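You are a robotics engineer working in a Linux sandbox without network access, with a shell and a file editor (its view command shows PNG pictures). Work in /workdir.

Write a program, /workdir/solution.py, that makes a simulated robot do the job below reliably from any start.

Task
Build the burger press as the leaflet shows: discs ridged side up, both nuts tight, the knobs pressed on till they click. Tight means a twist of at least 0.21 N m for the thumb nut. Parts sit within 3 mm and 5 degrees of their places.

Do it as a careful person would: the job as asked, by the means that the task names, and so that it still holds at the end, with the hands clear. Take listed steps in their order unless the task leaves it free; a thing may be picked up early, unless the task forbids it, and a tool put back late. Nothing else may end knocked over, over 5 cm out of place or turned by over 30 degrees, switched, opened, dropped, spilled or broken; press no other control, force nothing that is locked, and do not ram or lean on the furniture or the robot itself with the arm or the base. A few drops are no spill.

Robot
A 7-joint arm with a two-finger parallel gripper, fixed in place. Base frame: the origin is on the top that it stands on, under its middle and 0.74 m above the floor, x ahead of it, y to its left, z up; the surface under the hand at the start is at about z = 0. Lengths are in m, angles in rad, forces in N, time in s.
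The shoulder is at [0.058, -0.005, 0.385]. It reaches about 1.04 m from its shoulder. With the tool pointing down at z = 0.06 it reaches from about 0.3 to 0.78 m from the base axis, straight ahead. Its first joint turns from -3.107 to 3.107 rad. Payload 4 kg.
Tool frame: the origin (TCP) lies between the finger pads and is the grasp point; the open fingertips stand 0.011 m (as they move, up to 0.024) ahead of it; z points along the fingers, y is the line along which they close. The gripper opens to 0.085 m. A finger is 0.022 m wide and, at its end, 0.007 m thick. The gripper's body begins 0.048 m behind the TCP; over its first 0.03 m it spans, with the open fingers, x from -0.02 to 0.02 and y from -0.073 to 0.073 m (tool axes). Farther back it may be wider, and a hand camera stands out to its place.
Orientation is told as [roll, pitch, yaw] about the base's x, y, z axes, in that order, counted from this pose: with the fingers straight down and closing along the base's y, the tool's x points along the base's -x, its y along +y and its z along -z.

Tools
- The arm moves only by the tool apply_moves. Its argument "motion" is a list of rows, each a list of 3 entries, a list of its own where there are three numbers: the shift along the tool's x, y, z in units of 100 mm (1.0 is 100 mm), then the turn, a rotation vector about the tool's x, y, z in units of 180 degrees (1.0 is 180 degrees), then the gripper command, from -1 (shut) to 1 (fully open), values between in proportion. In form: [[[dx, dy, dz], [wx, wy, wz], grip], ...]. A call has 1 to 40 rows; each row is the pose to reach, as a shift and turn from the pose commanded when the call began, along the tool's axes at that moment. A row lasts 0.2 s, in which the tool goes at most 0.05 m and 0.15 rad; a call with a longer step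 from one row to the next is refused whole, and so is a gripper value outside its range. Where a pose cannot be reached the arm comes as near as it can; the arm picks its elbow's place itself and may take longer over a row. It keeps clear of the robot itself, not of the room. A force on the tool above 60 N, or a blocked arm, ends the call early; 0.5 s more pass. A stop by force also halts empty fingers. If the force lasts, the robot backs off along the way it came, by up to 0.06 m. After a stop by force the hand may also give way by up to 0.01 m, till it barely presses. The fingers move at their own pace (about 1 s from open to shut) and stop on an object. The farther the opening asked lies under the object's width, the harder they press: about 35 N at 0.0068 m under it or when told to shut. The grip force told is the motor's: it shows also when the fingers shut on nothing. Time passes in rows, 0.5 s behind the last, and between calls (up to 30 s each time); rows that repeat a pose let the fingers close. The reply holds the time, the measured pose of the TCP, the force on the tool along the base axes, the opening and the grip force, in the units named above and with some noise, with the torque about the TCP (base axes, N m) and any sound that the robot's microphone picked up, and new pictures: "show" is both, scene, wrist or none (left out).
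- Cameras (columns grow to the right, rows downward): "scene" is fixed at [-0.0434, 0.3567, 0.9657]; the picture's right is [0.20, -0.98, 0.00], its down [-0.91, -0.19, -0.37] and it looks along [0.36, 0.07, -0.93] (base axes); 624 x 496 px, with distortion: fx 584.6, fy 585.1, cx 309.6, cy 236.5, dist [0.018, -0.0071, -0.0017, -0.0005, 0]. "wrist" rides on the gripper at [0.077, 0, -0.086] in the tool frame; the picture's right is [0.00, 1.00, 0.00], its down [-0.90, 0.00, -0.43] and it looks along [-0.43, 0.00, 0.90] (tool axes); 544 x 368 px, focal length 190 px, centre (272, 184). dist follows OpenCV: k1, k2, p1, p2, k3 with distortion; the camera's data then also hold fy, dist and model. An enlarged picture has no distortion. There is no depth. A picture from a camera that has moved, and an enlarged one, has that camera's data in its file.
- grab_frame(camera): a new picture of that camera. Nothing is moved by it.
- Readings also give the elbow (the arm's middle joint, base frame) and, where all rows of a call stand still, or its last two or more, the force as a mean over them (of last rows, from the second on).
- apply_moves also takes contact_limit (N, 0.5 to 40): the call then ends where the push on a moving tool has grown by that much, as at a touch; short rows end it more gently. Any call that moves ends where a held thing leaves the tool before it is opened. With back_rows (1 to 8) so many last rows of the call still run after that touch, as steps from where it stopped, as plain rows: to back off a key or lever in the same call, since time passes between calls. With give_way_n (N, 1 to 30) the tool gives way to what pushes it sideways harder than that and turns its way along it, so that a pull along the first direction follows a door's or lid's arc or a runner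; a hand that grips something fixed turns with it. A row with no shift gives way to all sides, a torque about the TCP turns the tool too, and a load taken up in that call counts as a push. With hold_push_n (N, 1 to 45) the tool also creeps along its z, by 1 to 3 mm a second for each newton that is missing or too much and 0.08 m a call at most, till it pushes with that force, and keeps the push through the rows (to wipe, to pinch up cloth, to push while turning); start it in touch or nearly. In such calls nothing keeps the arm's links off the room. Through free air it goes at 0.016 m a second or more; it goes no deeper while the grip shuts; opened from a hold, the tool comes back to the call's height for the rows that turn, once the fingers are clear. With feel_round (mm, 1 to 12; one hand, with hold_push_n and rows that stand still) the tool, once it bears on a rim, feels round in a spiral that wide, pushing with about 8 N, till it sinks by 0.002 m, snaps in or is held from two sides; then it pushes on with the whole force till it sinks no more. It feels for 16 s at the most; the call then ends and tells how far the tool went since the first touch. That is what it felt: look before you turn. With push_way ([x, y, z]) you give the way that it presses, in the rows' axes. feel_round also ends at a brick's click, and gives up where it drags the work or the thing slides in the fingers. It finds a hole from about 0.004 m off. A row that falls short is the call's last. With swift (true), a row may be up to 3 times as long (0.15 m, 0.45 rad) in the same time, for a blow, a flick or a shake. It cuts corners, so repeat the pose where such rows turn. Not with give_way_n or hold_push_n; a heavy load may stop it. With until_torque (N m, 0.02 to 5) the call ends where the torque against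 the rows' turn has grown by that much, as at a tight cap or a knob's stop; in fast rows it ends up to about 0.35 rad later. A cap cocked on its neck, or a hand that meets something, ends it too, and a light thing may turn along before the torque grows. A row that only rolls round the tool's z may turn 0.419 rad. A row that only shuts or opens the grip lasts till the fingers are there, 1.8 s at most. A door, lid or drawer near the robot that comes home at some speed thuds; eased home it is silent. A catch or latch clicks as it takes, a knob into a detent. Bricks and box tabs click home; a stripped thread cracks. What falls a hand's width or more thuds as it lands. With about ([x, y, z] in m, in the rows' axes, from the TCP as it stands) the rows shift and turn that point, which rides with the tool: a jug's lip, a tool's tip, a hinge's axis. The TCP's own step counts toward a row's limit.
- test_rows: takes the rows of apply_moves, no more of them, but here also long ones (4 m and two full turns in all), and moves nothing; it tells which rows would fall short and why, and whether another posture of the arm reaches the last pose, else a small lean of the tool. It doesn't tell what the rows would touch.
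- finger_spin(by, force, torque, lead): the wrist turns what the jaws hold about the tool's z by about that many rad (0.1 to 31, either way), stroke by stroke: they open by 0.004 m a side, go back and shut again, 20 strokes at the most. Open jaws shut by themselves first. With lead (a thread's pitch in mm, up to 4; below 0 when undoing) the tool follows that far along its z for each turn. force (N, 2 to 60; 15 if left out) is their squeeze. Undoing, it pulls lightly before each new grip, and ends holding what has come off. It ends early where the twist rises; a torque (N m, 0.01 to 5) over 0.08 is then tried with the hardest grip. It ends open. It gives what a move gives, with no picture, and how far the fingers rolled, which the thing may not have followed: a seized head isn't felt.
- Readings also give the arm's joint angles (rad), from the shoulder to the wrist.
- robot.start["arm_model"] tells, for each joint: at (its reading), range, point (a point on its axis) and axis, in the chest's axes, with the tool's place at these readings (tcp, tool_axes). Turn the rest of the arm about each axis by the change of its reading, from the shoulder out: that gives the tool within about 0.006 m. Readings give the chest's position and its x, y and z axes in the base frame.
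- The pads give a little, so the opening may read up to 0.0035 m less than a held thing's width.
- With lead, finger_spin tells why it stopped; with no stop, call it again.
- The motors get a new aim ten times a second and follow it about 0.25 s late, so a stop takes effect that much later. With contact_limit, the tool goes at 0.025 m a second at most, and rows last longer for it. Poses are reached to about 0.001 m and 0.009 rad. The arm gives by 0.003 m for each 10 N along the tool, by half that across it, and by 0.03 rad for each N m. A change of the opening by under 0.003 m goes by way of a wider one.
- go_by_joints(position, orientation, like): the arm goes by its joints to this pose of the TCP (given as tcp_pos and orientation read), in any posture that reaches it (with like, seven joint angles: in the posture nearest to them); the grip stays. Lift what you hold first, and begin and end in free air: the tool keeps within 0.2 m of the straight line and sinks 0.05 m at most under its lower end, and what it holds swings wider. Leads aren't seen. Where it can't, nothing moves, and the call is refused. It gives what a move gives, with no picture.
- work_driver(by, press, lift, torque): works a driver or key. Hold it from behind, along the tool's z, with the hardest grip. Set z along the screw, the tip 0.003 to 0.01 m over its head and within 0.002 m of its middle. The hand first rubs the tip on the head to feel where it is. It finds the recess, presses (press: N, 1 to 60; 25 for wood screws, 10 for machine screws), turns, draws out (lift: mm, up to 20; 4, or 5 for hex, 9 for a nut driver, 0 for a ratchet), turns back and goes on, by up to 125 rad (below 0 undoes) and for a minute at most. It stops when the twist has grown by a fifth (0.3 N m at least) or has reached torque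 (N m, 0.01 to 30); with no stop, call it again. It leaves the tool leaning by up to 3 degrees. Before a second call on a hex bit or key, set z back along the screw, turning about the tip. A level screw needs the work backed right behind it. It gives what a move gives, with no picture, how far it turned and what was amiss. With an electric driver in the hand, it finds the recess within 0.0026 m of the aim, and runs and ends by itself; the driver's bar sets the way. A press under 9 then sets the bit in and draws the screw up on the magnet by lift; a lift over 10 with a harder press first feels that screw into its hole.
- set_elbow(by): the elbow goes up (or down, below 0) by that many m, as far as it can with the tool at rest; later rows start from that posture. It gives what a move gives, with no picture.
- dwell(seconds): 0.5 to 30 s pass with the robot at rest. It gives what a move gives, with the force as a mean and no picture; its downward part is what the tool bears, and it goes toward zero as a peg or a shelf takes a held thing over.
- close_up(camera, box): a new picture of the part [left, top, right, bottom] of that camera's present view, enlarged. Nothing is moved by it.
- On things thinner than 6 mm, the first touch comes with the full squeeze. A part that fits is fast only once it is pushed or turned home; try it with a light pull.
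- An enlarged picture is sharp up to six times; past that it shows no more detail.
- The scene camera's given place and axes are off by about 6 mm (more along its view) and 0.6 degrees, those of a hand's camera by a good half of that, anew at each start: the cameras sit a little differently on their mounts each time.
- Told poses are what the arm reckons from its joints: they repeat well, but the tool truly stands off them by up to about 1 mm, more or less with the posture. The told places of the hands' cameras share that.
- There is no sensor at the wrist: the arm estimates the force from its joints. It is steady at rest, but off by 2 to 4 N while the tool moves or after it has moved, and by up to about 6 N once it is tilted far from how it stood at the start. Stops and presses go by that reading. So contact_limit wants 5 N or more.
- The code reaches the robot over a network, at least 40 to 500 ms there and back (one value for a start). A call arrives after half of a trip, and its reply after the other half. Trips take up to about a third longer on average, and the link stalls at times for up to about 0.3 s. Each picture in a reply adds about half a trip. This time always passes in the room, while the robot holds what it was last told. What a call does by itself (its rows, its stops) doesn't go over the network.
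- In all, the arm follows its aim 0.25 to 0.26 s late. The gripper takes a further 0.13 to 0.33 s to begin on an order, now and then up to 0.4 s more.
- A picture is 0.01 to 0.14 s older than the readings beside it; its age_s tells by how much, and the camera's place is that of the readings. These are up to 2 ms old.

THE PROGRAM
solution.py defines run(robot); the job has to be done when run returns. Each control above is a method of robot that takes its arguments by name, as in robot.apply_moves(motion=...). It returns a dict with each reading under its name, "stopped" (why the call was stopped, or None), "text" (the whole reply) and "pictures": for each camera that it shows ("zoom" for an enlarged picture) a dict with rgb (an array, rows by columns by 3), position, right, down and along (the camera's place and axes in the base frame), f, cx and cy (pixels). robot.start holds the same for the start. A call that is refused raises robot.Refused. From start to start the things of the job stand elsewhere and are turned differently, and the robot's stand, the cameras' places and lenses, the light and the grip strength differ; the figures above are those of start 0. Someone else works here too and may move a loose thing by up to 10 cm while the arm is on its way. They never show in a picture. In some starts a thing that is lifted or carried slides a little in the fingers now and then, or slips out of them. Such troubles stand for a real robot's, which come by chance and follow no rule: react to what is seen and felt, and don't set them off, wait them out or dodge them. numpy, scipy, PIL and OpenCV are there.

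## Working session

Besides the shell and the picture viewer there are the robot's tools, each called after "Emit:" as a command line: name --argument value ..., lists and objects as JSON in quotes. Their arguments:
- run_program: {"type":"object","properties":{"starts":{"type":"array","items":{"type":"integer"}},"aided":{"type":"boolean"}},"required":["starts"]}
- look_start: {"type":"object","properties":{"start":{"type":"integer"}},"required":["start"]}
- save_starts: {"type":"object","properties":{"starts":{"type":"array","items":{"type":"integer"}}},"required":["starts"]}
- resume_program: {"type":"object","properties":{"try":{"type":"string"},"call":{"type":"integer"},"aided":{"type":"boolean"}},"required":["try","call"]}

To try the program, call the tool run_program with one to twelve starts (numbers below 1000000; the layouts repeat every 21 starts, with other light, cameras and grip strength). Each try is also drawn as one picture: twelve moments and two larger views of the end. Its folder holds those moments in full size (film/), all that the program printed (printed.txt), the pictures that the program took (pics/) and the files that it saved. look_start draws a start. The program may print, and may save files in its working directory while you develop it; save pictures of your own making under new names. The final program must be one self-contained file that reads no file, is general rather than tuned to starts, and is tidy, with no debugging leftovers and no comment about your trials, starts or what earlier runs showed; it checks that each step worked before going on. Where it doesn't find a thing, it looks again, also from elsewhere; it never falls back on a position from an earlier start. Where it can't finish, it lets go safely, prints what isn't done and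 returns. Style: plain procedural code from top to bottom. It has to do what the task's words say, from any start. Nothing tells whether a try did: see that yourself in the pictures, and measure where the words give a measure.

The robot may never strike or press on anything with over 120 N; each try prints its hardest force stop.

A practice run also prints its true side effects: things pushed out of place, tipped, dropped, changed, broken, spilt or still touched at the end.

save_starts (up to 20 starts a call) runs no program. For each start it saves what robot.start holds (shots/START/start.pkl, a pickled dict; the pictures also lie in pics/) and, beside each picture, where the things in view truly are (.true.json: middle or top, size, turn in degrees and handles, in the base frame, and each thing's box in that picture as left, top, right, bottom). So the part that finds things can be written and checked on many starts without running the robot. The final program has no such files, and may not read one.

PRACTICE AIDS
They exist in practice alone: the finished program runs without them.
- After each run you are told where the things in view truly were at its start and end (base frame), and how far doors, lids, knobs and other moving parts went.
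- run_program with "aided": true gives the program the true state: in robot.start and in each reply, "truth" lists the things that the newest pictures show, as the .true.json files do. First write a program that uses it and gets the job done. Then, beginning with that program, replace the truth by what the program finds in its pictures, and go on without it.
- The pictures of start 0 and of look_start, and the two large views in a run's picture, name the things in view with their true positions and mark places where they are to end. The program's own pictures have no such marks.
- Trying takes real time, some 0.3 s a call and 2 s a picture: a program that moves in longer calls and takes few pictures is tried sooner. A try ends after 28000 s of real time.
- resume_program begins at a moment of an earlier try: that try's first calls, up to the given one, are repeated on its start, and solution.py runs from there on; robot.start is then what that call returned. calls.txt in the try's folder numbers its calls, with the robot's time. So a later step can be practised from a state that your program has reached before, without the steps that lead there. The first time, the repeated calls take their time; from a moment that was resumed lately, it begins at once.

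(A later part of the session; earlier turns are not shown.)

```bash
cd /workdir && cat src/p1_shapes.py src/p2_fit.py
```

```text
"""Builds the burger press: discs, rings, punches, sleeves, bridge, thumb nuts, knobs."""
from itertools import combinations, product

import cv2
import numpy as np
from numpy.lib.stride_tricks import sliding_window_view
from scipy.optimize import least_squares
from scipy.spatial.transform import Rotation

MM = 0.001
EX, EY, EZ = np.eye(3)

# ---------------------------------------------------------------------------
# The parts. A profile is a list of (radius, height) in mm, turned about z.
# ---------------------------------------------------------------------------
PROFILES = {
    "disc": [(0, 5), (9.5, 5), (9.5, 0), (26.5, 0), (26.5, 10), (24.6, 12.3), (0, 12.3)],
    "ring": [(27.1, 1.5), (27.9, 0), (29.5, 0), (29.5, 36), (27.9, 36), (27.1, 34.5), (27.1, 1.5)],
    "punch": [(0, 0), (24.5, 0), (26.5, 2), (26.5, 12), (6, 12), (6, 86.5), (4.5, 88), (4, 88), (4, 98.8),
              (2.8, 100), (0, 100)],
    "sleeve": [(5.4, 1.5), (6.9, 0), (11, 0), (11, 48), (6.9, 48), (5.4, 46.5), (5.4, 1.5)],
    "nut": [(4.6, 1.6), (5.3, 0), (9, 0), (9, 5), (14.5, 5), (14.5, 18), (5.3, 18), (4.6, 16.4), (4.6, 1.6)],
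    "knob": [(0, 12.3), (4.2, 12.3), (4.2, 1.5), (5.7, 0), (10, 0), (10, 12), (17, 15), (17, 25), (12, 30), (0, 30)],
    "rod": [(6, 74), (6, 86.5), (4.5, 88), (4, 88), (4, 98.8), (2.8, 100), (0, 100)],
    "post": [(4.8, 77), (4, 78), (4, 100.3), (3, 102), (0, 102)],
    "boss": [(8.8, 20), (8.8, 22.5), (7.1, 25), (0, 25)],
}
PROFILES = {name: np.array(points) * MM for name, points in PROFILES.items()}
COUNTS = {"disc": 2, "ring": 2, "punch": 2, "sleeve": 2, "bridge": 1, "nut": 2, "knob": 2}
MOULD_X, POST_X, POST_TOP = 41 * MM, 100 * MM, 102 * MM
BOXES = {"base": (239, 99, 19.5), "bridge": (231.7, 33.7, 12), "dark board": (190, 270, 8),
         "pale board": (260, 260, 8), "rib": (8, 60, 10), "leaflet": (420, 324, 1)}
BOXES = {name: np.array(size) * MM for name, size in BOXES.items()}
RIBS = np.array([(-70, 90, 8), (70, 90, 8)]) * MM
BASE_PINS = [("post", -POST_X), ("boss", -MOULD_X), ("boss", MOULD_X), ("post", POST_X)]
BRIDGE_HOLES = [(-POST_X, 5.5 * MM), (-MOULD_X, 6.8 * MM), (MOULD_X, 6.8 * MM), (POST_X, 5.5 * MM)]

# ---------------------------------------------------------------------------
# The robot
# ---------------------------------------------------------------------------
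SHOULDER = np.array([0.06, 0.0, 0.385])
UPPER_ARM, FOREARM, HAND = 0.4208, 0.3144, 0.3095
PICTURE, FOCUS = np.array([544, 368]), 190.2
MOUNT = np.array([[0, -0.902585, -0.430511, 0.077], [1, 0, 0, 0], [0, -0.430511, 0.902585, -0.086], [0, 0, 0, 1]])
FULL_OPEN = 0.085

# What is known about the robot and the table; run() fills it.
state = {}


# ---------------------------------------------------------------------------
# Geometry. A pose is a 4 x 4 matrix.
# ---------------------------------------------------------------------------
def norm(v):
    return np.linalg.norm(v, axis=-1)


def unit(v):
    return v / np.maximum(norm(v), 1e-12)[..., None]


def turn(vector):
    return Rotation.from_rotvec(vector).as_matrix()


def turn_vector(matrix):
    return Rotation.from_matrix(matrix[:3, :3]).as_rotvec()


def angle_between(a, b):
    return np.arctan2(norm(np.cross(a, b)), a @ b)


def swing(a, b):
    """The shortest turn from direction a to direction b."""
    axis = np.cross(a, b)
    return turn(unit(axis if norm(axis) > 1e-9 else EX) * angle_between(a, b))


def heading(angle):
    return np.array([np.cos(angle), np.sin(angle), 0.0])


def wrap(angle):
    return (angle + np.pi) % (2 * np.pi) - np.pi


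def pose_of(position, axes=np.eye(3)):
    pose = np.eye(4)
    pose[:3, :3], pose[:3, 3] = axes, position
    return pose


def shifted(pose, shift):
    return pose_of(pose[:3, 3] + shift, pose[:3, :3])


def place(pose, points):
    return np.asarray(points) @ pose[:3, :3].T + pose[:3, 3]


def local(pose, points):
    return (np.asarray(points) - pose[:3, 3]) @ pose[:3, :3]


# ---------------------------------------------------------------------------
# Fitting a part's edges to pictures
# ---------------------------------------------------------------------------
def make_view(picture):
    """A picture with its camera, and a pyramid of it for edge searches."""
    axes = Rotation.from_matrix(np.column_stack([picture[k] for k in ("right", "down", "along")])).as_matrix()
    rgb = np.ascontiguousarray(picture["rgb"], dtype=np.uint8)
    levels = [cv2.GaussianBlur(24 * np.sqrt(rgb.astype(np.float32) + 16), (0, 0), 0.7)]
    for _ in range(3):
        levels.append(cv2.pyrDown(levels[-1]))
    grain = [np.median(norm(level[2::3, ::3] - level[:-2:3, ::3])) / 2 for level in levels]
    return {"rgb": rgb, "levels": levels, "grain": grain, "told": pose_of(picture["position"], axes),
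            "f": picture["f"], "centre": np.array([picture["cx"], picture["cy"]]) - 0.5, "opening": None}


def camera_of(view):
    return view["told"] @ state["camera_fix"]


def project(view, points):
    seen = local(camera_of(view), points)
    return view["centre"] + view["f"] * seen[..., :2] / np.maximum(seen[..., 2:], 1e-3)


def in_sight(view, points, margin=3):
    """Which points lie inside the picture and not behind the fingers."""
    pixels = project(view, points)
    size = np.array(view["rgb"].shape[1::-1])
    good = np.all((pixels > margin) & (pixels < size - 1 - margin), axis=-1)
    if view["opening"] is None:
        return good
    mount = MOUNT @ state["camera_fix"]
    eye = mount[:3, 3]
    ray = place(mount, local(camera_of(view), points)) - eye
    ray[np.abs(ray) < 1e-9] = 1e-9
    half, tip = view["opening"] / 2 + MM, fingertip(view["opening"]) + MM
    for side in (-1, 1):
        for x, y, z in ((0.012, 0.012, tip), (0.02, 0.03, tip - 0.036)):
            a = (np.array([-x, side * half, -0.08]) - eye) / ray
            b = (np.array([x, side * (half + y), z]) - eye) / ray
            enter, leave = np.minimum(a, b).max(-1), np.maximum(a, b).min(-1)
            good &= ~((enter < leave) & (enter < 1) & (leave > 0))
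    return good


def circle_edge(radius, height, spacing):
    count = int(np.clip(2 * np.pi * radius / spacing, 14, 70))
    angles = (np.arange(count) + 0.5) * 2 * np.pi / count
    c, s = np.cos(angles), np.sin(angles)
    return np.column_stack([radius * c, radius * s, np.full(count, height), -s, c, 0 * c])


def line_edge(a, b, spacing):
    count = max(1, int(norm(b - a) / spacing))
    points = a + np.outer((np.arange(count) + 0.5) / count, b - a)
    return np.hstack([points, np.tile(unit(b - a), (count, 1))])


def hidden_by(profile, points, eye):
    """Which points the turned body hides from the eye."""
    ray = unit(eye - points)
    rise = np.where(np.abs(ray[:, 2:]) < 1e-3, 1e-3, ray[:, 2:])
    slope = (ray[:, :2] / rise)[:, None]
    (r, z), (dr, dz) = profile[:-1].T, np.diff(profile, axis=0).T
    start = points[:, None, :2] + slope * (z - points[:, 2:])[..., None]
    step = slope * dz[:, None]
    a = (step ** 2).sum(-1) - dr ** 2 + 1e-18
    b = (start * step).sum(-1) - r * dr
    root = b * b - a * ((start ** 2).sum(-1) - r ** 2)
    hidden = np.zeros(len(points), bool)
    for sign in (-1, 1):
        s = (sign * np.sqrt(np.abs(root)) - b) / a
        ahead = (z + s * dz - points[:, 2:]) / rise
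        hidden |= ((root > 0) & (s > 0) & (s < 1) & (ahead > 0.5 * MM)).any(1)
    return hidden


def turned_edges(profile, eye, spacing):
    """Visible creases and outlines of a turned body, as rows of point and tangent."""
    edges = [circle_edge(r, z, spacing) for r, z in np.unique(profile, axis=0) if r > 0]
    bearing, distance = np.arctan2(eye[1], eye[0]), norm(eye[:2])
    for (r, low), (r_next, high) in zip(profile[:-1], profile[1:]):
        if r == r_next and high - low > 3 * MM and distance > r + 0.15 * abs(eye[2]):
            for sign in (-1, 1):
                foot = r * heading(bearing + sign * np.arccos(r / distance))
                edges.append(line_edge(foot + low * EZ, foot + high * EZ, spacing * norm(eye) / distance))
    edges = np.vstack(edges)
    return edges[~hidden_by(profile, edges[:, :3], eye)]


def box_edges(size, eye, spacing):
    """Visible edges of a box that stands on the origin."""
    middle, axes, edges = EZ * size[2] / 2, np.diag(size / 2), []
    for i, j, k in ((0, 1, 2), (1, 2, 0), (2, 0, 1)):
        for a in (-1, 1):
            for b in (-1, 1):
                if a * (eye - middle)[j] > size[j] / 2 or b * (eye - middle)[k] > size[k] / 2:
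                    centre = middle + a * axes[j] + b * axes[k]
                    edges.append(line_edge(centre - axes[i], centre + axes[i], spacing))
    return np.vstack(edges)


def model_edges(kind, eye):
    """The edges of a part that show from the eye, in the part's own axes."""
    if kind in PROFILES:
        return turned_edges(PROFILES[kind], eye, PROFILES[kind][:, 0].max() / 12 + 0.6 * MM)
    along, size = np.eye(6)[0], BOXES[kind]
    edges = [box_edges(size, eye, size.sum() / 55)]
    if kind == "bridge":
        edges += [circle_edge(r, size[2] * (eye[2] > 0), 1.6 * MM) + x * along for x, r in BRIDGE_HOLES]
    if kind == "base":
        edges += [turned_edges(PROFILES[name], eye - x * EX, 1.5 * MM) + x * along for name, x in BASE_PINS]
    return np.vstack(edges)


def edge_matches(kind, pose, view, reach):
    """For each model point in sight, the picture's strongest edges across it within reach."""
    camera = camera_of(view)
    edges = model_edges(kind, local(pose, camera[:3, 3]))
    points, tangents = place(pose, edges[:, :3]), edges[:, 3:] @ pose[:3, :3].T
    good = in_sight(view, points)
    if good.sum() < max(12, 0.2 * len(good)):
        return None
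    points, tangents = points[good], tangents[good]
    pixels = project(view, points)
    along = unit(project(view, points + 1e-4 * tangents) - pixels)
    across = along[:, ::-1] * [-1, 1]
    span = reach * view["f"] / np.median(local(camera, points)[:, 2])
    level = int(np.clip(np.ceil(np.log2(span / 10)), 0, 3))
    half = int(np.clip(span / 2 ** level, 3, 16)) + 2
    steps = np.arange(-half, half + 1)
    grid = pixels[:, None] / 2 ** level + steps[:, None] * across[:, None]
    lines = [cv2.remap(view["levels"][level], (grid + k * along[:, None]).astype(np.float32), None,
                       cv2.INTER_LINEAR, borderMode=cv2.BORDER_REPLICATE) for k in (-1.2, 0, 1.2)]
    mean = sum(lines) / 3
    slope = norm(mean[:, 2:] - mean[:, :-2]) / 2
    left, top, right = slope[:, :-2], slope[:, 1:-1], slope[:, 2:]
    clean = np.maximum(top - norm(lines[2] - lines[0])[:, 2:-2] / 2, 0) * ((top > left) & (top >= right))
    floor = 1.0 + 1.2 * view["grain"][level]
    strength = clean ** 2 / (clean ** 2 + floor ** 2) * (0.75 + 0.25 * np.minimum(clean / 15, 1))
    offset = steps[2:-2] + np.clip(0.5 * (right - left) / np.maximum(2 * top - left - right, 1e-6), -0.5, 0.5)
    best = np.argsort(-strength, axis=1)[:, :4]
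    pull = np.column_stack([((project(view, points + 1e-5 * axis) - pixels) * across).sum(1) for axis in np.eye(3)])
    return {"points": points, "pull": pull * 1e5 / 2 ** level, "share": good.mean(),
            "offset": np.take_along_axis(offset, best, 1), "strength": np.take_along_axis(strength, best, 1)}


def edge_scores(kind, pose, views):
    """Per picture, the share of the model's edges that it bears out; nan where the part is out of sight."""
    scores = []
    for view in views:
        found = edge_matches(kind, pose, view, MM)
        if found is None:
            scores.append(np.nan)
            continue
        blur = max(0.8, 0.25 * MM * np.median(norm(found["pull"])))
        scores.append((found["strength"] * np.exp(-0.5 * (found["offset"] / blur) ** 2)).max(1).mean())
    return np.array(scores)


def freedom(shift, tilt, axes=np.eye(3)):
    """How far a fit may shift (m) and turn (rad) along the given axes."""
    basis = np.zeros((6, 6))
    basis[:3, :3], basis[3:, 3:] = axes * shift, axes * tilt
    return basis


def fit(kind, pose, views, basis, reach, tries=24):
    """Moves the pose within the freedom given till the model's edges lie on those of the pictures."""
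    chance = np.random.default_rng(0)
    moved = np.zeros(6)
    for stage, reach in enumerate((reach, max(reach / 2.5, MM), MM, 0.7 * MM)):
        found = [m for m in (edge_matches(kind, pose, view, reach) for view in views) if m]
        if not found:
            break
        points, pull, offset, strength = (np.vstack([m[key] for m in found])
                                          for key in ("points", "pull", "offset", "strength"))
        middle = points.mean(0)
        lever = np.hstack([pull, np.cross(points - middle, pull)]) @ basis
        squares = (lever[:, :, None] * lever[:, None]).reshape(-1, 36)
        guesses = chance.normal(size=(tries if stage < 2 else 1, 6)) * (0.7, 0.3, 0, 0)[stage]
        guesses[0] = 0
        for blur in (2.5, 2, 1.6, 1.3, 1, 0.8, 0.8) if stage < 2 else (1.2, 1, 0.8):
            miss = offset.T[:, None] - guesses @ lever.T
            weight = strength.T[:, None] / (1 + 0.25 * (miss / blur) ** 2) ** 3
            nearest = weight.argmax(0)[None]
            miss, weight = np.take_along_axis(miss, nearest, 0)[0], weight.max(0)
            stiff = 2 * blur ** 2
            left = (weight @ squares).reshape(-1, 6, 6) + stiff * np.eye(6)
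            right = (weight * miss) @ lever - stiff * (guesses + moved)
            guesses = guesses + np.linalg.solve(left, right[..., None])[..., 0]
        best = guesses[np.argmax(weight.sum(1) - 0.5 * ((guesses + moved) ** 2).sum(1))]
        moved += best
        shift, spin = np.split(basis @ best, 2)
        pose = pose_of(middle + shift, turn(spin)) @ shifted(pose, -middle)
    return pose
```

```bash
cd /workdir && cat src/p3_motion.py src/p4_find.py
```

```text
# ---------------------------------------------------------------------------
# Reach and free room
# ---------------------------------------------------------------------------
def fingertip(opening):
    """How far the fingertips stand ahead of the TCP."""
    link = 0.057
    return 0.024 - link + np.sqrt(link ** 2 - (opening / 2 - 0.0062) ** 2)


def hand_balls(opening):
    """The hand as balls (x, y, z, radius) in the tool's axes; the fingertips' corners come first."""
    tip, half = fingertip(opening), opening / 2
    balls = [(x, side * (half + y), tip - back, 0) for back in (0, 0.011, 0.022, 0.034)
             for side in (-1, 1) for x in (-0.011, 0, 0.011) for y in (0, 0.0075 + back / 4)]
    for side in (-1, 1):
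        root, knuckle = np.array([half + 0.016, tip - 0.048]), np.array([0.04 + 0.52 * half, -0.07])
        for y, z in np.linspace(root, knuckle, 4):
            balls += [(x, side * y, z, 0.012) for x in (-0.008, 0.008)]
        balls += [(0, side * 0.045, -0.085, 0.018), (0.064, side * 0.03, -0.153, 0.018)]
        balls += [(-0.05, side * 0.012, z, 0.015) for z in (-0.096, -0.113)]
    balls += [(0.08, 0, -0.099, 0.022), (0.064, 0, -0.153, 0.018), (0, 0, -0.09, 0.04), (0, 0, -0.12, 0.04)]
    balls += [(0, 0, z, 0.048) for z in (-0.16, -0.2, -0.24, -0.28)] + [(0, 0, -HAND, 0.065)]
    return np.array(balls)


def part_points(kind):
    """Points that span a part, in its own axes."""
    if kind in BOXES:
        return BOXES[kind] * [(x, y, z) for x in np.linspace(-0.5, 0.5, 17) for y in (-0.5, 0.5) for z in (0, 1)]
    return np.array([r * heading(a) + z * EZ for r, z in PROFILES[kind] for a in np.arange(12) * np.pi / 6])


def part_height(kind):
    return BOXES[kind][2] if kind in BOXES else PROFILES[kind][:, 1].max()


def part_middle(kind, pose):
    return place(pose, EZ * part_height(kind) / 2)


def solids_of(kind, pose):
    """Solids round a part: (pose, three half sizes) is a box, (pose, radius and half height) a cylinder."""
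    height = part_height(kind)
    half = BOXES[kind] / 2 if kind in BOXES else [PROFILES[kind][:, 0].max(), height / 2]
    solids = [(EZ * height / 2, half)]
    if kind == "punch":
        solids = [(EZ * height / 2, [0.007, height / 2]), (EZ * 0.006, [half[0], 0.006])]
    if kind == "base":
        solids += [([x, 0, POST_TOP / 2], [0.006, POST_TOP / 2]) for x in (-POST_X, POST_X)]
    if kind == "pale board":
        solids += [(foot + EZ * BOXES["rib"] / 2, BOXES["rib"] / 2) for foot in RIBS]
    return [(pose @ pose_of(middle), np.array(half)) for middle, half in solids]


def robot_solids():
    """The robot's own foot, plate, column and mast."""
    return [(pose_of([0, 0, 0]), np.array([0.109, 0.043])),
            (pose_of([0, 0, 0.05]), np.array([0.09, 0.03])),
            (pose_of([0.01, 0.0415, 0.0815]), np.array([0.11, 0.175, 0.015])),
            (pose_of([0.06, 0, 0.27]), np.array([0.052, 0.175])),
            (pose_of([-0.054, 0.19, 0.5]), np.array([0.045, 0.41]))]


def obstacles(without=()):
    """Everything known but the table top, the boards and the things named."""
    solids = robot_solids() + state["room"]
    for thing in state["things"]:
        if not any(thing is other for other in without):
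            solids += solids_of(thing["kind"], thing["pose"])
    return solids


def distance_to(solids, points):
    """The distance of each point from the nearest solid; below zero inside one."""
    flat = points.reshape(-1, 3)
    nearest = np.full(len(flat), 1.0)
    for pose, half in solids:
        x, y, z = np.abs(local(pose, flat)).T
        over = np.array([x, y, z] if len(half) == 3 else [np.hypot(x, y), z]) - half[:, None]
        outside = np.sqrt((np.maximum(over, 0) ** 2).sum(0))
        nearest = np.minimum(nearest, outside + np.minimum(over.max(0), 0))
    return nearest.reshape(points.shape[:-1])


def carried_balls():
    """The hand as it now is, with what it holds."""
    balls = hand_balls(state["opening"])
    if state["held"] is None:
        return balls
    points = place(state["held"]["pose"], part_points(state["held"]["kind"]))
    return np.vstack([balls, np.column_stack([points, np.zeros(len(points))])])


def spread(poses, balls):
    poses = np.asarray(poses)
    return balls[:, :3] @ poses[:, :3, :3].transpose(0, 2, 1) + poses[:, None, :3, 3]


def clearance(poses, balls, solids):
    return (distance_to(solids, spread(poses, balls)) - balls[:, 3]).min(1)


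def lowest(poses, balls):
    """How near the balls come to the table and the boards."""
    points = spread(poses, balls)
    return (np.minimum(points[..., 2], distance_to(state["boards"], points)) - balls[:, 3]).min(1)


def wrist_of(poses):
    """Where the wrist is, seen from the shoulder."""
    return poses[..., :3, 3] - HAND * poses[..., :3, 2] - SHOULDER


def in_reach(poses, slack=0.0):
    """Which poses the elbow and the wrist's bend allow."""
    poses = np.asarray(poses)
    wrist = wrist_of(poses)
    span, way = norm(wrist), unit(wrist)
    cosine = np.clip((span ** 2 + FOREARM ** 2 - UPPER_ARM ** 2) / (2 * span * FOREARM), -1, 1)[..., None]
    forearm = cosine * way - np.sqrt(1 - cosine ** 2) * unit(EZ - way * way[..., 2:])
    bend = np.arccos(np.clip((forearm * poses[..., :3, 2]).sum(-1), -1, 1))
    return ((span > 0.265 - slack) & (span < 0.716 + slack) & (bend < 1.9 + 8 * slack)
            & (norm(wrist[..., :2]) > 0.16 - slack))


def bearing_and_twist(pose):
    """Which way the arm points, and how far the hand is turned from having its camera outward."""
    wrist = wrist_of(pose)
    x, z = pose[..., :3, 0], pose[..., :3, 2]
    level = x + z * (x[..., 2:] / (1 - z[..., 2:]))
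    bearing = np.arctan2(wrist[..., 1], wrist[..., 0])
    return bearing, wrap(np.arctan2(level[..., 1], level[..., 0]) - bearing)


def hand_axes(yaw, pointing=-EZ):
    """Tool axes with the camera on the side of yaw and the fingers along pointing."""
    return swing(-EZ, pointing) @ np.column_stack([heading(yaw), heading(yaw - np.pi / 2), -EZ])


def leaning(bearing, angle):
    return np.sin(angle) * heading(bearing) - np.cos(angle) * EZ


def bearing_of(point):
    return np.arctan2(point[1] - SHOULDER[1], point[0] - SHOULDER[0])


def least_lean(point, step):
    """The least outward lean of the fingers, in whole steps, with which the TCP reaches the point."""
    bearing = bearing_of(point)
    for lean in sorted(step * np.arange(-12, 13), key=abs):
        if abs(lean) < 0.4 and in_reach(pose_of(point, hand_axes(bearing, leaning(bearing, lean))), 0.01):
            return lean
    return 0.0


def sweep(start, goal):
    """Poses from start to goal that keep the wrist within its reach and its turning range."""
    (bearing_a, twist_a), (bearing_b, twist_b) = bearing_and_twist(start), bearing_and_twist(goal)
    wound = state["joints"][4] + state["joints"][6]
    yaw_a, yaw_b = bearing_a + wound + wrap(twist_a - wound), bearing_b + twist_b
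    count = int(max(norm(goal[:3, 3] - start[:3, 3]) / 0.025, abs(yaw_b - yaw_a) / 0.15,
                    angle_between(start[:3, 2], goal[:3, 2]) / 0.1)) + 2
    spans = norm(wrist_of(np.array([start, goal])))
    near, far = min(0.285, spans.min()), max(0.7, spans.max())
    poses = []
    for s in np.linspace(0, 1, count):
        blend = (1 - s) * start + s * goal
        pose = pose_of(blend[:3, 3], hand_axes(yaw_a + s * (yaw_b - yaw_a), unit(blend[:3, 2])))
        wrist = wrist_of(pose)
        out = norm(wrist[:2])
        limits = np.sqrt(np.maximum(np.array([near, far]) ** 2 - wrist[2] ** 2, 0.16 ** 2))
        poses.append(shifted(pose, unit(wrist * [1, 1, 0]) * (np.clip(out, *limits) - out)))
    return poses


def find_route(goal):
    """The lowest clear way to a pose, or None."""
    start, balls, solids = state["tool"], carried_balls(), obstacles()
    for headroom, rise in product((0.1, 0.04), (None, 0, 0.03, 0.06, 0.1, 0.15, 0.2, 0.28)):
        corners = [start, goal]
        if rise is not None:
            top = max(start[2, 3], goal[2, 3]) + rise
            corners[1:1] = [shifted(pose, EZ * (top - pose[2, 3])) for pose in corners]
        poses = np.array([start] + [pose for a, b in zip(corners, corners[1:]) for pose in sweep(a, b)[1:]])
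        if not in_reach(poses[2:], 0.012).all():
            continue
        room = np.minimum(clearance(poses, balls, solids), (lowest(poses, balls) - 0.015) * 0.025 / headroom)
        needed = np.minimum.reduce([room[end] - 0.003 + 0.2 * norm((poses - poses[end])[:, :2, 3]) for end in (0, -1)])
        if np.all(room >= np.minimum(needed, 0.025)):
            return list(poses[1:])
    return None


# ---------------------------------------------------------------------------
# Moving
# ---------------------------------------------------------------------------
def note(reply):
    """Keeps the readings of a reply."""
    axes = Rotation.from_euler("xyz", reply["orientation"]).as_matrix() @ np.diag([-1.0, 1.0, -1.0])
    state.update(tool=pose_of(reply["tcp_pos"], axes), opening=reply["width"], joints=reply["joint angles"],
                 elbow=np.array(reply["elbow"]), heard=state["heard"] + str(reply.get("heard", "")))
    return reply


def rows_to(poses):
    """Rows for poses that follow one another; their turns run on past half a circle."""
    rows, last = [], np.zeros(3)
    for pose in poses:
        step = np.linalg.inv(state["tool"]) @ pose
        short = turn_vector(step)
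        last = min((short, short - 2 * np.pi * unit(short)), key=lambda spin: norm(spin - last))
        rows.append([(step[:3, 3] * 10).tolist(), (last / np.pi).tolist(), state["grip"]])
    return rows


def paced(poses, stride):
    """The way through the poses, cut into rows that start and end gently."""
    poses = [state["tool"]] + list(poses)
    turns = [turn_vector(b[:3, :3] @ a[:3, :3].T) for a, b in zip(poses, poses[1:])]
    shifts = np.diff([pose[:3, 3] for pose in poses], axis=0)
    lengths = np.maximum(np.maximum(norm(shifts) / stride, norm(np.array(turns)) / 0.135), 1e-6)
    ends = np.cumsum(lengths)
    marks = [ends[-1]]
    if ends[-1] > 1:
        marks = list(np.linspace(0.45, ends[-1] - 0.35, int(ends[-1] - 0.8) + 2)) + marks
    rows = []
    for mark in marks:
        i = min(np.searchsorted(ends, mark), len(ends) - 1)
        s = 1 - (ends[i] - mark) / lengths[i]
        rows.append(pose_of(poses[i][:3, 3] + s * shifts[i], turn(s * turns[i]) @ poses[i][:3, :3]))
    return rows


def follow(poses, stride=0.045, **options):
    """Goes through the poses; tells whether the last was reached."""
    rows = paced(poses, stride)
    for first in range(0, len(rows), 40):
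        batch = rows[first:first + 40]
        reply = note(state["robot"].apply_moves(motion=rows_to(batch), **options))
        miss = np.linalg.inv(state["tool"]) @ batch[-1]
        if reply["stopped"] or norm(miss[:3, 3]) > 0.006 or norm(turn_vector(miss)) > 0.04:
            return False
    return True


def shift_by(shift, stride=0.045, **options):
    return follow([shifted(state["tool"], shift)], stride, **options)


def arm_can_follow(poses):
    keep = np.unique(np.linspace(0, len(poses) - 1, min(len(poses), 38)).astype(int).tolist() + [max(len(poses) - 2, 0)])
    try:
        return "fall short" not in state["robot"].test_rows(motion=rows_to([poses[i] for i in keep]))["text"]
    except state["robot"].Refused:
        return False


def unwind():
    """Lifts the hand high and takes the arm by its joints into a plain posture."""
    shift_by(EZ * max(0.38 - state["tool"][2, 3], 0))
    bearing = float(state["ahead"] + np.clip(bearing_and_twist(state["tool"])[0] - state["ahead"], -0.6, 0.3))
    for out, twist in product((0.42, 0.32, 0.52), (0, -1.5, 1.5)):
        try:
            note(state["robot"].go_by_joints(position=(SHOULDER + out * heading(bearing)).tolist(),
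                                             orientation=[0, 0, float(wrap(bearing + twist + np.pi))],
                                             like=[bearing, 0.3, 0, 1.6, 0, 1.25, twist]))
            return
        except state["robot"].Refused:
            continue


def ease_arm():
    """Undoes a wrist that has turned over, and lifts an elbow that has wandered to one side."""
    way = wrist_of(state["tool"])
    if angle_between(np.cross(way, state["elbow"] - SHOULDER), np.cross(way, EZ)) > 0.7:
        note(state["robot"].set_elbow(by=0.3))
    if abs(state["joints"][4]) > 2.2:
        unwind()


def travel(goal, then=()):
    """Goes to a pose by a clear way, provided that the arm could go on through the poses of then."""
    ease_arm()
    route = find_route(goal)
    return route is not None and arm_can_follow(route + list(then)) and follow(route)


def set_opening(opening):
    state["grip"] = float(np.clip(2 * opening / FULL_OPEN - 1, -1, 1))
    note(state["robot"].apply_moves(motion=rows_to([state["tool"]])))


# ---------------------------------------------------------------------------
# Taking pictures
# ---------------------------------------------------------------------------
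def wrist_view(picture):
    """A view from the hand's camera, placed by the tool's readings."""
    view = make_view(picture)
    state["tool"] = pose_of(state["tool"][:3, 3], view["told"][:3, :3] @ MOUNT[:3, :3].T)
    view.update(told=state["tool"] @ MOUNT, opening=state["opening"])
    return view


def close_up(corner, size):
    box = [int(v) for v in (*corner, *(corner + size))]
    return state["robot"].close_up(camera="wrist", box=box)["pictures"]["zoom"]


def snap(points, margin):
    """An enlarged picture that takes in the points, with a margin in metres."""
    seen = local(state["tool"] @ MOUNT @ state["camera_fix"], np.atleast_2d(points))
    scale = FOCUS / np.maximum(seen[:, 2:], 0.03)
    low, high = ((seen[:, :2] - margin) * scale).min(0), ((seen[:, :2] + margin) * scale).max(0)
    size = np.ceil(PICTURE * np.clip(((high - low) / PICTURE).max(), 1 / 6, 1))
    return wrist_view(close_up(np.clip(np.round((PICTURE + low + high - size) / 2), 0, PICTURE - size), size))


def wide_view():
    """All that the hand's camera sees past the fingers, joined from six enlarged pictures."""
    size = PICTURE // 3 + 2
    tiles = [close_up(np.array([left, top]), size) for top in (0, size[1] - 3)
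             for left in (0, (PICTURE[0] - size[0]) // 2, PICTURE[0] - size[0])]
    first = tiles[0]
    whole = np.zeros((2 * PICTURE[1] - 16, 3 * PICTURE[0] - 20, 3), np.uint8)
    for tile in tiles:
        k = first["f"] / tile["f"]
        move = np.array([[k, 0, first["cx"] - k * tile["cx"]], [0, k, first["cy"] - k * tile["cy"]]])
        cv2.warpAffine(np.ascontiguousarray(tile["rgb"], dtype=np.uint8), move, whole.shape[1::-1], whole,
                       cv2.INTER_LINEAR, cv2.BORDER_TRANSPARENT)
    return wrist_view(dict(first, rgb=whole))


def go_to_see(point, distance, earlier=(), without=(), twists=(-1.6, -0.8, 0, 0.8, 1.6)):
    """Takes the camera to a clear view of the point, from another side than the earlier views."""
< truncated lines 336-444 >
...urn good


def chart_cover(view, area, height):
    """Which cells of a chart show the table."""
    count = int(2 * area[1] / PITCH)
    marks = (np.arange(count // 6) + 0.5) * count / (count // 6)
    good = unhidden(view, chart_points(area, np.dstack(np.meshgrid(marks, marks)), height))
    return cv2.resize(good.astype(np.float32), (count, count)) > 0.5


def colour_chart(views, area, height, colour):
    """For each cell, the share of the views that show that colour there."""
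    covers = [chart_cover(view, area, height) for view in views]
    hits = sum(coloured(chart(view, area, height), colour) & cover for view, cover in zip(views, covers))
    return (hits / np.maximum(sum(covers), 1)).astype(np.float32)


def peaks(response, least, most, apart):
    """The cells of the highest local maxima."""
    window = np.ones((2 * int(apart / PITCH) + 1,) * 2, np.uint8)
    rows, columns = np.nonzero((response > least) & (response >= cv2.dilate(response, window)))
    best = np.argsort(-response[rows, columns])[:most]
    return np.column_stack([columns[best], rows[best]])


def edge_field(rgb):
    """For each cell, the cosine and sine of twice its gradient's angle, fading where there is no edge."""
    image = np.sqrt(rgb + np.float32(16))
    gx, gy = cv2.Sobel(image, -1, 1, 0), cv2.Sobel(image, -1, 0, 1)
    xx, yy, xy = (cv2.transform(a * b, np.ones((1, 3))) for a, b in ((gx, gx), (gy, gy), (gx, gy)))
    return np.array([xx - yy, 2 * xy]) / (xx + yy + 16)


def circle_response(rgb, radius):
    """How well the edges round each cell make a circle."""
    width = MM + radius / 20
    reach = int((radius + 2 * width) / PITCH)
    y, x = np.mgrid[-reach:reach + 1, -reach:reach + 1] * PITCH
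    band = np.exp(-0.5 * ((np.hypot(x, y) - radius) / width) ** 2)
    angle = 2 * np.arctan2(y, x)
    return sum(cv2.filter2D(field, -1, wave * band / band.sum())
               for field, wave in zip(edge_field(rgb), (np.cos(angle), np.sin(angle))))


def bridge_guesses(holes):
    """Poses of a bridge whose holes would fall on at least three of those seen."""
    guesses = []
    apart = norm(holes[:, None] - holes)
    for i, j in zip(*np.nonzero(np.abs(apart / (POST_X + MOULD_X) - 1) < 0.09)):
        way = (holes[j] - holes[i]) / (POST_X + MOULD_X)
        middle = holes[i] + POST_X * way
        misses = [norm(holes - middle - x * way).min() for x in (-MOULD_X, POST_X)]
        if min(misses) < 0.003:
            pose = pose_of(middle - EZ * part_height("bridge"), turn(EZ * np.arctan2(way[1], way[0])))
            guesses.append((np.minimum(misses, 0.006).sum(), pose))
    return [pose for _, pose in sorted(guesses, key=lambda guess: guess[0])[:5]]


def guesses_in(view, area, kind):
    """Rough upright poses at which the view may show a part of that kind."""
    radius, height = MARKS.get(kind, (None, part_height(kind) / 2))
    rgb, cover = chart(view, area, height + 0.004), chart_cover(view, area, height + 0.004)
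    if radius is None:
        mask = (coloured(rgb, COLOURS[kind]) & cover).astype(np.float32)
        response = cv2.GaussianBlur(mask, (0, 0), 0.009 / PITCH) - cv2.blur(mask, (int(0.075 / PITCH),) * 2)
    else:
        response = circle_response(rgb, radius) * cover
    if kind == "bridge":
        return bridge_guesses(chart_points(area, peaks(response, 0.15, 80, 0.008), height + 0.004))
    cells = peaks(response, 0.2, 8 if radius else 6, 0.015)
    return [pose_of(point) for point in chart_points(area, cells, 0.004)]


def lying_guesses(view, area, kind):
    """Rough poses at which the view's edges match the outline of such a part on its side."""
    eye, tile, reach = camera_of(view)[:3, 3], 64, 56
    lying = pose_of([0, 0, 0], turn(EY * LYING[kind])) @ pose_of(-EZ * part_height(kind) / 2)
    height = 0.004 - place(lying, part_points(kind))[:, 2].min()
    cover = chart_cover(view, area, height)
    fields = [cv2.GaussianBlur(field, (0, 0), 1) for field in edge_field(chart(view, area, height)) * cover]
    windows = sliding_window_view(np.pad(fields, [(0, 0)] + [(reach, reach + tile)] * 2), (tile, tile), (1, 2))
    found = []
    for left, top in product(range(0, len(cover), tile), repeat=2):
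        if cover[top:top + tile, left:left + tile].mean() < 0.15:
            continue
        middle = chart_points(area, [left + tile // 2, top + tile // 2], height)
        for yaw in np.arange(0, 2 * np.pi if kind == "punch" else np.pi, np.pi / 18):
            pose = pose_of(middle, turn(EZ * yaw)) @ lying
            edges = model_edges(kind, local(pose, eye))[::2]
            rays = place(pose, [edges[:, :3], edges[:, :3] + 1e-4 * edges[:, 3:]]) - eye
            cells, onward = (eye + rays * (height - eye[2]) / rays[..., 2:] - middle)[..., :2] / PITCH
            angle = 2 * np.arctan2(*(onward - cells).T[::-1])
            columns, rows = (np.clip(cells, -reach, reach).round().astype(int) + reach + [left, top]).T
            response = -np.tensordot(np.float32([np.cos(angle), np.sin(angle)]), windows[:, rows, columns], 2)
            _, score, _, cell = cv2.minMaxLoc(response / len(edges))
            found.append((score, shifted(pose, np.append(np.array(cell) - tile // 2, 0) * PITCH)))
    guesses = []
    for _, pose in sorted(found, key=lambda guess: -guess[0])[:60]:
        if sum(norm(part_middle(kind, pose) - part_middle(kind, other)) < 0.03 for other in guesses) < 2:
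            guesses.append(pose)
    return guesses[:6]


def raised_guesses(view, kind, guesses):
    """The guesses that may show a part lying on the press, moved up along the line of sight."""
    eye, raised = camera_of(view)[:3, 3], []
    for guess, rise in product(guesses, (0.016, 0.04, 0.076)):
        ray = eye - part_middle(kind, guess)
        raised.append(shifted(guess, ray * rise / ray[2]))
    return [pose for pose in raised if over_base(part_middle(kind, pose))]


def over_base(point):
    return np.all(np.abs(local(state["base"]["pose"], point))[:2] < BOXES["base"][:2] / 2)


def likeness(kind, pose, views):
    """How well the views bear out a part at that pose by its edges and its colour, from 0 to 1."""
    scores = []
    for view, score in zip(views, edge_scores(kind, pose, views)):
        if np.isnan(score):
            continue
        if kind in COLOURS:
            middle = part_middle(kind, pose)
            points = middle + 0.7 * (place(pose, part_points(kind)) - middle)
            columns, rows = project(view, points[in_sight(view, points)]).round().astype(int).T
            share = coloured(view["rgb"][rows, columns], COLOURS[kind]).sum() / max(len(rows), 1)
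            score *= min(0.4 + share, 1)
        scores.append(score)
    return np.mean(sorted(scores)[-3:]) if scores else 0.0


def resting_axes(kind):
    """Directions in which the axis of a part may point when it is not upright."""
    tilts = {"disc": [0.3, np.pi], "ring": [0.3, 1.57], "punch": [0.2, 1.82], "sleeve": [1.57],
             "nut": [0.7, 1.57, np.pi], "knob": [1.1, 1.57, np.pi], "bridge": []}[kind]
    return [-leaning(a, tilt) for tilt in tilts
            for a in np.linspace(0, 2 * np.pi, 1 if tilt > 3 else 6 if tilt < 1 else 10, endpoint=False)]


def settle(kind, guess, views, reach=0.008, enough=SURE):
    """The pose near the guess that the views bear out best, as (likeness, pose)."""
    def fitted(start):
        basis = freedom(reach / 2, [0.25, 0.05, 0.02] if kind == "bridge" else [0.12, 0.12, 0], start[:3, :3])
        pose = fit(kind, start, views, basis, reach, tries=12)
        sunk = max(-place(pose, part_points(kind))[:, 2].min() - 0.004, 0)
        return likeness(kind, pose, views) - 20 * sunk - 0.04 * (pose[2, 2] < 0.9), pose

    results = [fitted(guess)]
    if 0.25 * (kind in MARKS) < results[0][0] < enough:
        middle = place(guess, EZ * (MARKS[kind][1] if kind in MARKS and guess[2, 2] > 0.9 else part_height(kind) / 2))
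        turns = [swing(guess[:3, 2], axis) for axis in [EZ] + resting_axes(kind)]
        if kind == "bridge":
            turns = [turn(guess[:3, 0] * roll) for roll in (-0.45, 0.45)]
        results += [fitted(pose_of(middle, spin) @ shifted(guess, -middle)) for spin in turns]
    score, pose = max(results, key=lambda result: result[0])
    if kind in ("ring", "sleeve", "bridge") and pose[2, 2] < 0:
        pose = pose @ pose_of(EZ * part_height(kind), turn(EX * np.pi))
    return score, pose


def overlap(a, b):
    """Whether two things would take up the same room."""
    return any(distance_to(solids_of(one["kind"], one["pose"]), part_middle(other["kind"], other["pose"])) < 0.006
               for one, other in ((a, b), (b, a)))


def find_parts(views, area, kinds, fallen=False):
    """The parts of those kinds that the views show, the surest first; with fallen, in odd poses too."""
    found = []
    for kind in kinds:
        tried = []
        guesses = [guess for view in views for guess in guesses_in(view, area, kind)]
        if fallen:
            lying = lying_guesses(views[-1], area, kind) if kind in LYING else []
            guesses += lying + raised_guesses(views[-1], kind, guesses_in(views[-1], area, kind) + lying)
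        for guess in guesses:
            if any(norm((guess - other)[:3, 3]) + 0.05 * norm((guess - other)[:3, 2]) < near for other, near in tried):
                continue
            showing = [view for view in views if unhidden(view, part_middle(kind, guess)[None])[0]]
            score, pose = settle(kind, guess, showing)
            tried.append((guess, 0.02 if score > SURE else 0.005))
            found.append({"kind": kind, "pose": pose, "score": score * (0.85 if len(showing) == 1 else 1)})
    kept = []
    for thing in sorted(found, key=lambda thing: -thing["score"]):
        if thing["score"] > 0.3 and not any(overlap(thing, other) for other in kept):
            kept.append(thing)
    return kept


def find_box(views, area, kind):
    """The pose of the base or of a board, by its colour and outline, or None."""
    size, coarse = BOXES[kind], 3
    mask = colour_chart(views, area, size[2], COLOURS[kind])[::coarse, ::coarse]
    y, x = np.mgrid[-48:49, -48:49] * PITCH * coarse
    best, pose = 0.4, None
    for yaw in np.arange(60) * np.pi / 60:
        beyond = (np.abs(np.dstack([x, y]) @ turn(EZ * yaw)[:2, :2]) - size[:2] / 2).max(-1)
        inside, rim = beyond < 0, (beyond > 0) & (beyond < 0.02)
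        _, score, _, cell = cv2.minMaxLoc(cv2.filter2D(mask, -1, inside / inside.sum() - 0.7 * rim / rim.sum()))
        if score > best:
            best, pose = score, pose_of(chart_points(area, np.array(cell) * coarse, 0), turn(EZ * yaw))
    if pose is None:
        return None
    pose = fit(kind, pose, views, freedom([0.004, 0.004, 0], [0, 0, 0.03]), 0.01)
    if kind == "pale board":
        quarters = [pose @ pose_of([0, 0, 0], turn(EZ * k * np.pi / 2)) for k in range(4)]
        pose = max(quarters, key=lambda board: sum(likeness("rib", board @ pose_of(foot), views) for foot in RIBS))
    return pose


def raised_points(views):
    """Points above the table that two of the views agree on."""
    for view in views:
        if "features" not in view:
            marks, codes = cv2.SIFT_create(2500).detectAndCompute(cv2.cvtColor(view["rgb"], cv2.COLOR_RGB2GRAY), None)
            view["features"] = np.array([mark.pt for mark in marks]), codes
    points = [np.zeros((0, 3))]
    for a, b in combinations([view for view in views if len(view["features"][0]) > 10], 2):
        matches = cv2.BFMatcher().knnMatch(a["features"][1], b["features"][1], k=2)
        pairs = np.array([(m.queryIdx, m.trainIdx) for m, n in matches if m.distance < 0.75 * n.distance], int)
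        rays = []
        for view, index in zip((a, b), pairs.reshape(-1, 2).T):
            flat = (view["features"][0][index] - view["centre"]) / view["f"]
            rays.append(unit(np.column_stack([flat, np.ones(len(flat))]) @ camera_of(view)[:3, :3].T))
        gap, normal = camera_of(b)[:3, 3] - camera_of(a)[:3, 3], np.cross(*rays)
        depth = (np.cross(gap, rays[1]) * normal).sum(1) / np.maximum((normal ** 2).sum(1), 1e-9)
        good = (np.abs(unit(normal) @ gap) < 0.012) & (norm(normal) > 0.12) & (depth > 0.2)
        points.append((camera_of(a)[:3, 3] + depth[:, None] * rays[0])[good])
    points = np.vstack(points)
    return points[(points[:, 2] > 0.03) & (points[:, 2] < 0.35)]


def find_leaflet(views):
    """The pose of the slanting leaflet, its y up the slope, or None."""
    points, chance, best = raised_points(views), np.random.default_rng(0), []
    for _ in range(400 if len(points) > 20 else 0):
        a, b, c = points[chance.choice(len(points), 3, replace=False)]
        normal = unit(np.cross(b - a, c - a))
        near = points[np.abs((points - a) @ normal) < 0.008]
        if 0.3 < abs(normal[2]) < 0.85 and len(near) > len(best):
            best = near
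    if len(best) < 20:
        return None
    best = best[norm(best - np.median(best, axis=0)) < 0.35]
    normal = np.linalg.svd(best - best.mean(0), full_matrices=False)[2][2]
    normal *= np.sign(normal[2])
    level = unit(np.cross(EZ, normal))
    pose = pose_of(best.mean(0), np.column_stack([level, np.cross(normal, level), normal]))
    pose = pose @ pose_of([np.percentile(local(pose, best)[:, 0], [2, 98]).mean(),
                           BOXES["leaflet"][1] / 2 - pose[2, 3] / pose[2, 1], 0])
    fits = [fit("leaflet", pose @ pose_of(EX * x), views, freedom([0.012, 0.005, 0.005], 0.02, pose[:3, :3]), 0.025)
            for x in np.arange(-4, 5) * 0.025]
    return max(fits, key=lambda sheet: likeness("leaflet", sheet, views))


def map_room(views, area):
    """Notes the leaflet, what stands beside it, the walls and the bare table; tells whether that worked."""
    state.update(room=[], front=pose_of(-9 * EY))
    leaflet = find_leaflet(views)
    if leaflet is None:
        return False
    half = BOXES["leaflet"] / 2
    foot = pose_of(place(leaflet, -EY * half) * [1, 1, 0], turn(EZ * np.arctan2(leaflet[1, 0], leaflet[0, 0])))
    back = local(foot, place(leaflet, EY * half))[1] + 0.03
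    room = [(leaflet @ pose_of(-EZ * 0.1), half + EZ * 0.1), (foot @ pose_of(EY * (back + 1)), np.array([3, 1, 3]))]
    state["room"] = list(room)
    wood = cv2.erode((colour_chart(views, area, 0, "wood") > 0.4).astype(np.uint8), np.ones((9, 9), np.uint8))
    bare = local(foot, chart_points(area, np.argwhere(wood[::8, ::8])[:, ::-1] * 8, 0))
    if len(bare) < 100:
        return False
    for side in (-1, 1):
        beside = (foot @ pose_of([side * (half[0] + 0.1), back / 2 + 0.01, 0]), np.array([0.1, back / 2, 0.11]))
        if (distance_to([beside], place(foot, bare)) < 0).sum() * (8 * PITCH) ** 2 < 0.4 * 0.2 * back:
            room.append(beside)
        room.append((foot @ pose_of(EX * side * (np.percentile(side * bare[:, 0], 99.7) + 1)), np.array([1, 3, 3])))
    state.update(room=room, front=foot @ pose_of(EY * np.percentile(bare[:, 1], 0.5)))
    return True
```

```bash
cd /workdir && sed -n 334,373p src/p3_motion.py; sed -n 1,75p src/p4_find.py
```

```text
def go_to_see(point, distance, earlier=(), without=(), twists=(-1.6, -0.8, 0, 0.8, 1.6)):
    """Takes the camera to a clear view of the point, from another side than the earlier views."""
    bearing = bearing_of(point)
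    sides = [(-leaning(bearing + a, slant), k * distance, 2 * abs(slant - 0.5) + 2 * (k - 1))
             for a in np.arange(12) * np.pi / 6 for slant in (0.3, 0.5, 0.7, 0.9) for k in (1, 1.3, 1.7)]
    ways, distances, side_costs = (np.array(column) for column in zip(*sides))
    eyes = point + ways * distances[:, None]
    for view in earlier:
        apart = np.arccos(np.clip(ways @ unit(view["told"][:3, 3] - point), -1, 1))
        side_costs += 8 * np.maximum(0.7 - apart, 0)
    sight_lines = point + ways[:, None] * np.linspace(0.02, distance, 24)[:, None]
    side_costs += 120 * np.maximum(0.02 - distance_to(obstacles(without), sight_lines).min(1), 0)
    poses, costs = [], []
    for lean in (-0.6, -0.3, 0, 0.3, 0.6, 0.9):
        for twist in twists:
            axes = hand_axes(bearing + twist, leaning(bearing, lean))
            seen = -ways @ axes @ MOUNT[:3, :3]
            across, down = (seen[:, :2] / np.maximum(seen[:, 2:], 0.01)).T
            turning = norm(turn_vector(axes @ state["tool"][:3, :3].T))
            for i in np.flatnonzero((np.abs(across) < 0.7) & (down > -0.55) & (down < 0.02)):
                poses.append(pose_of(eyes[i] - axes @ MOUNT[:3, 3], axes))
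                costs.append(side_costs[i] + 0.5 * turning + 0.3 * abs(twist) + 0.5 * abs(lean)
                             + 2 * norm(poses[-1][:3, 3] - state["tool"][:3, 3]))
    poses = np.array(poses)[np.argsort(costs)]
    poses = poses[in_reach(poses, -0.01)][:250]
    if len(poses):
        balls = carried_balls()
        poses = poses[(clearance(poses, balls, obstacles()) > 0.025) & (lowest(poses, balls) > 0.065)]
    return any(travel(pose) for pose in poses[:40:4])


def overview(bearing, lean, out, height):
    """A wide view from high above the table, or None if the arm cannot get there."""
    for way in (bearing, 0.9 * bearing, 0.8 * bearing, 0.7 * bearing):
        position = SHOULDER * [1, 1, 0] + out * heading(way) + height * EZ
        if travel(pose_of(position, hand_axes(bearing, leaning(bearing, lean)))):
            return wide_view()
    return None


# ---------------------------------------------------------------------------
# Finding things. A chart is a picture laid flat on a level plane.
# ---------------------------------------------------------------------------
PITCH = 1.5 * MM
SURE, LIKELY = 0.6, 0.42
WOOD = np.array([0.23, 0.34, 0.0], np.float32)
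COLOURS = {"knob": "red", "nut": "brass", "sleeve": "black", "disc": "pale", "bridge": "grey",
           "base": "green", "dark board": "dark", "pale board": "pale"}
# Radius and height of the circle by which a kind is spotted
MARKS = {"disc": (0.026, 0.011), "ring": (0.0287, 0.036), "punch": (0.0265, 0.012), "bridge": (0.006, 0.016)}
# How far from upright a part's axis is when it has fallen over
LYING = {"disc": 1.57, "ring": 1.57, "punch": 1.82, "sleeve": 1.57}


def tints(rgb):
    """Redness, yellowness and lightness."""
    r, g, b = np.moveaxis(np.log(rgb + np.float32(4)), -1, 0)
    return np.stack([r - g, g - b, g], axis=-1)


def learn_light(views):
    """Takes the camera's colour cast and brightness from the table's wood."""
    seen = np.vstack([tints(view["rgb"][::6, ::6]).reshape(-1, 3) for view in views])
    warm = seen[(seen[:, 0] > 0.13) & (seen[:, 0] < 0.45) & (seen[:, 1] > 0.27) & (seen[:, 1] < 0.6)]
    state["cast"] = np.median(warm if len(warm) > 100 else seen, axis=0) - WOOD


def coloured(rgb, colour):
    red, yellow, light = np.moveaxis(tints(rgb) - state["cast"], -1, 0)
    if colour == "red":
        return (red > 0.45) & (red - yellow > 0.35)
    if colour == "brass":
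        glaring = (light > 0.33) & (red < 0.12) & (yellow - red > 0.08)
        return (yellow > 0.62) & (yellow - red > 0.42) | glaring
    if colour == "green":
        return (red < -0.07) & (yellow - red > 0.12)
    if colour == "black":
        return (light + 1.3 * np.maximum(yellow, 0) < -0.35) & (np.abs(red - 0.16) < 0.23) & (yellow < 0.6)
    if colour == "wood":
        return (np.abs(red - 0.26) < 0.13) & (np.abs(yellow - 0.37) < 0.19)
    low, high = {"dark": (-9, -0.35), "pale": (-0.1, 9), "grey": (-0.7, 9)}[colour]
    return (np.abs(red - 0.04) < 0.13) & (np.abs(yellow) < 0.19) & (light > low) & (light < high)


def chart_points(area, cells, height):
    """Where cells (column, row) of a chart lie; an area is a middle and a half width."""
    middle, half = area
    flat = middle[:2] - half + np.asarray(cells) * PITCH
    return np.concatenate([flat, np.full(flat.shape[:-1] + (1,), height)], axis=-1)


def chart(view, area, height):
    count, camera = int(2 * area[1] / PITCH), camera_of(view)
    lens = np.array([[view["f"], 0, view["centre"][0]], [0, view["f"], view["centre"][1]], EZ])
    plane = np.column_stack([EX * PITCH, EY * PITCH, chart_points(area, [0, 0], height) - camera[:3, 3]])
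    return cv2.warpPerspective(cv2.GaussianBlur(view["rgb"], (0, 0), 0.6), lens @ camera[:3, :3].T @ plane,
                               (count, count), flags=cv2.INTER_LINEAR | cv2.WARP_INVERSE_MAP,
                               borderMode=cv2.BORDER_REPLICATE)


def on_table(points, margin):
    return local(state["front"], points)[..., 1] > margin


def unhidden(view, points):
    """Which points are over the table and in sight, and not behind the robot or the furniture."""
    eye = camera_of(view)[:3, 3]
    good = in_sight(view, points) & on_table(points, 0)
    rays = points[good] + np.linspace(0, 0.55, 14)[:, None, None] * (eye - points[good])
    good[good] = distance_to(robot_solids() + state["room"], rays).min(0) > 0
    return good


def chart_cover(view, area, height):
    """Which cells of a chart show the table."""
```

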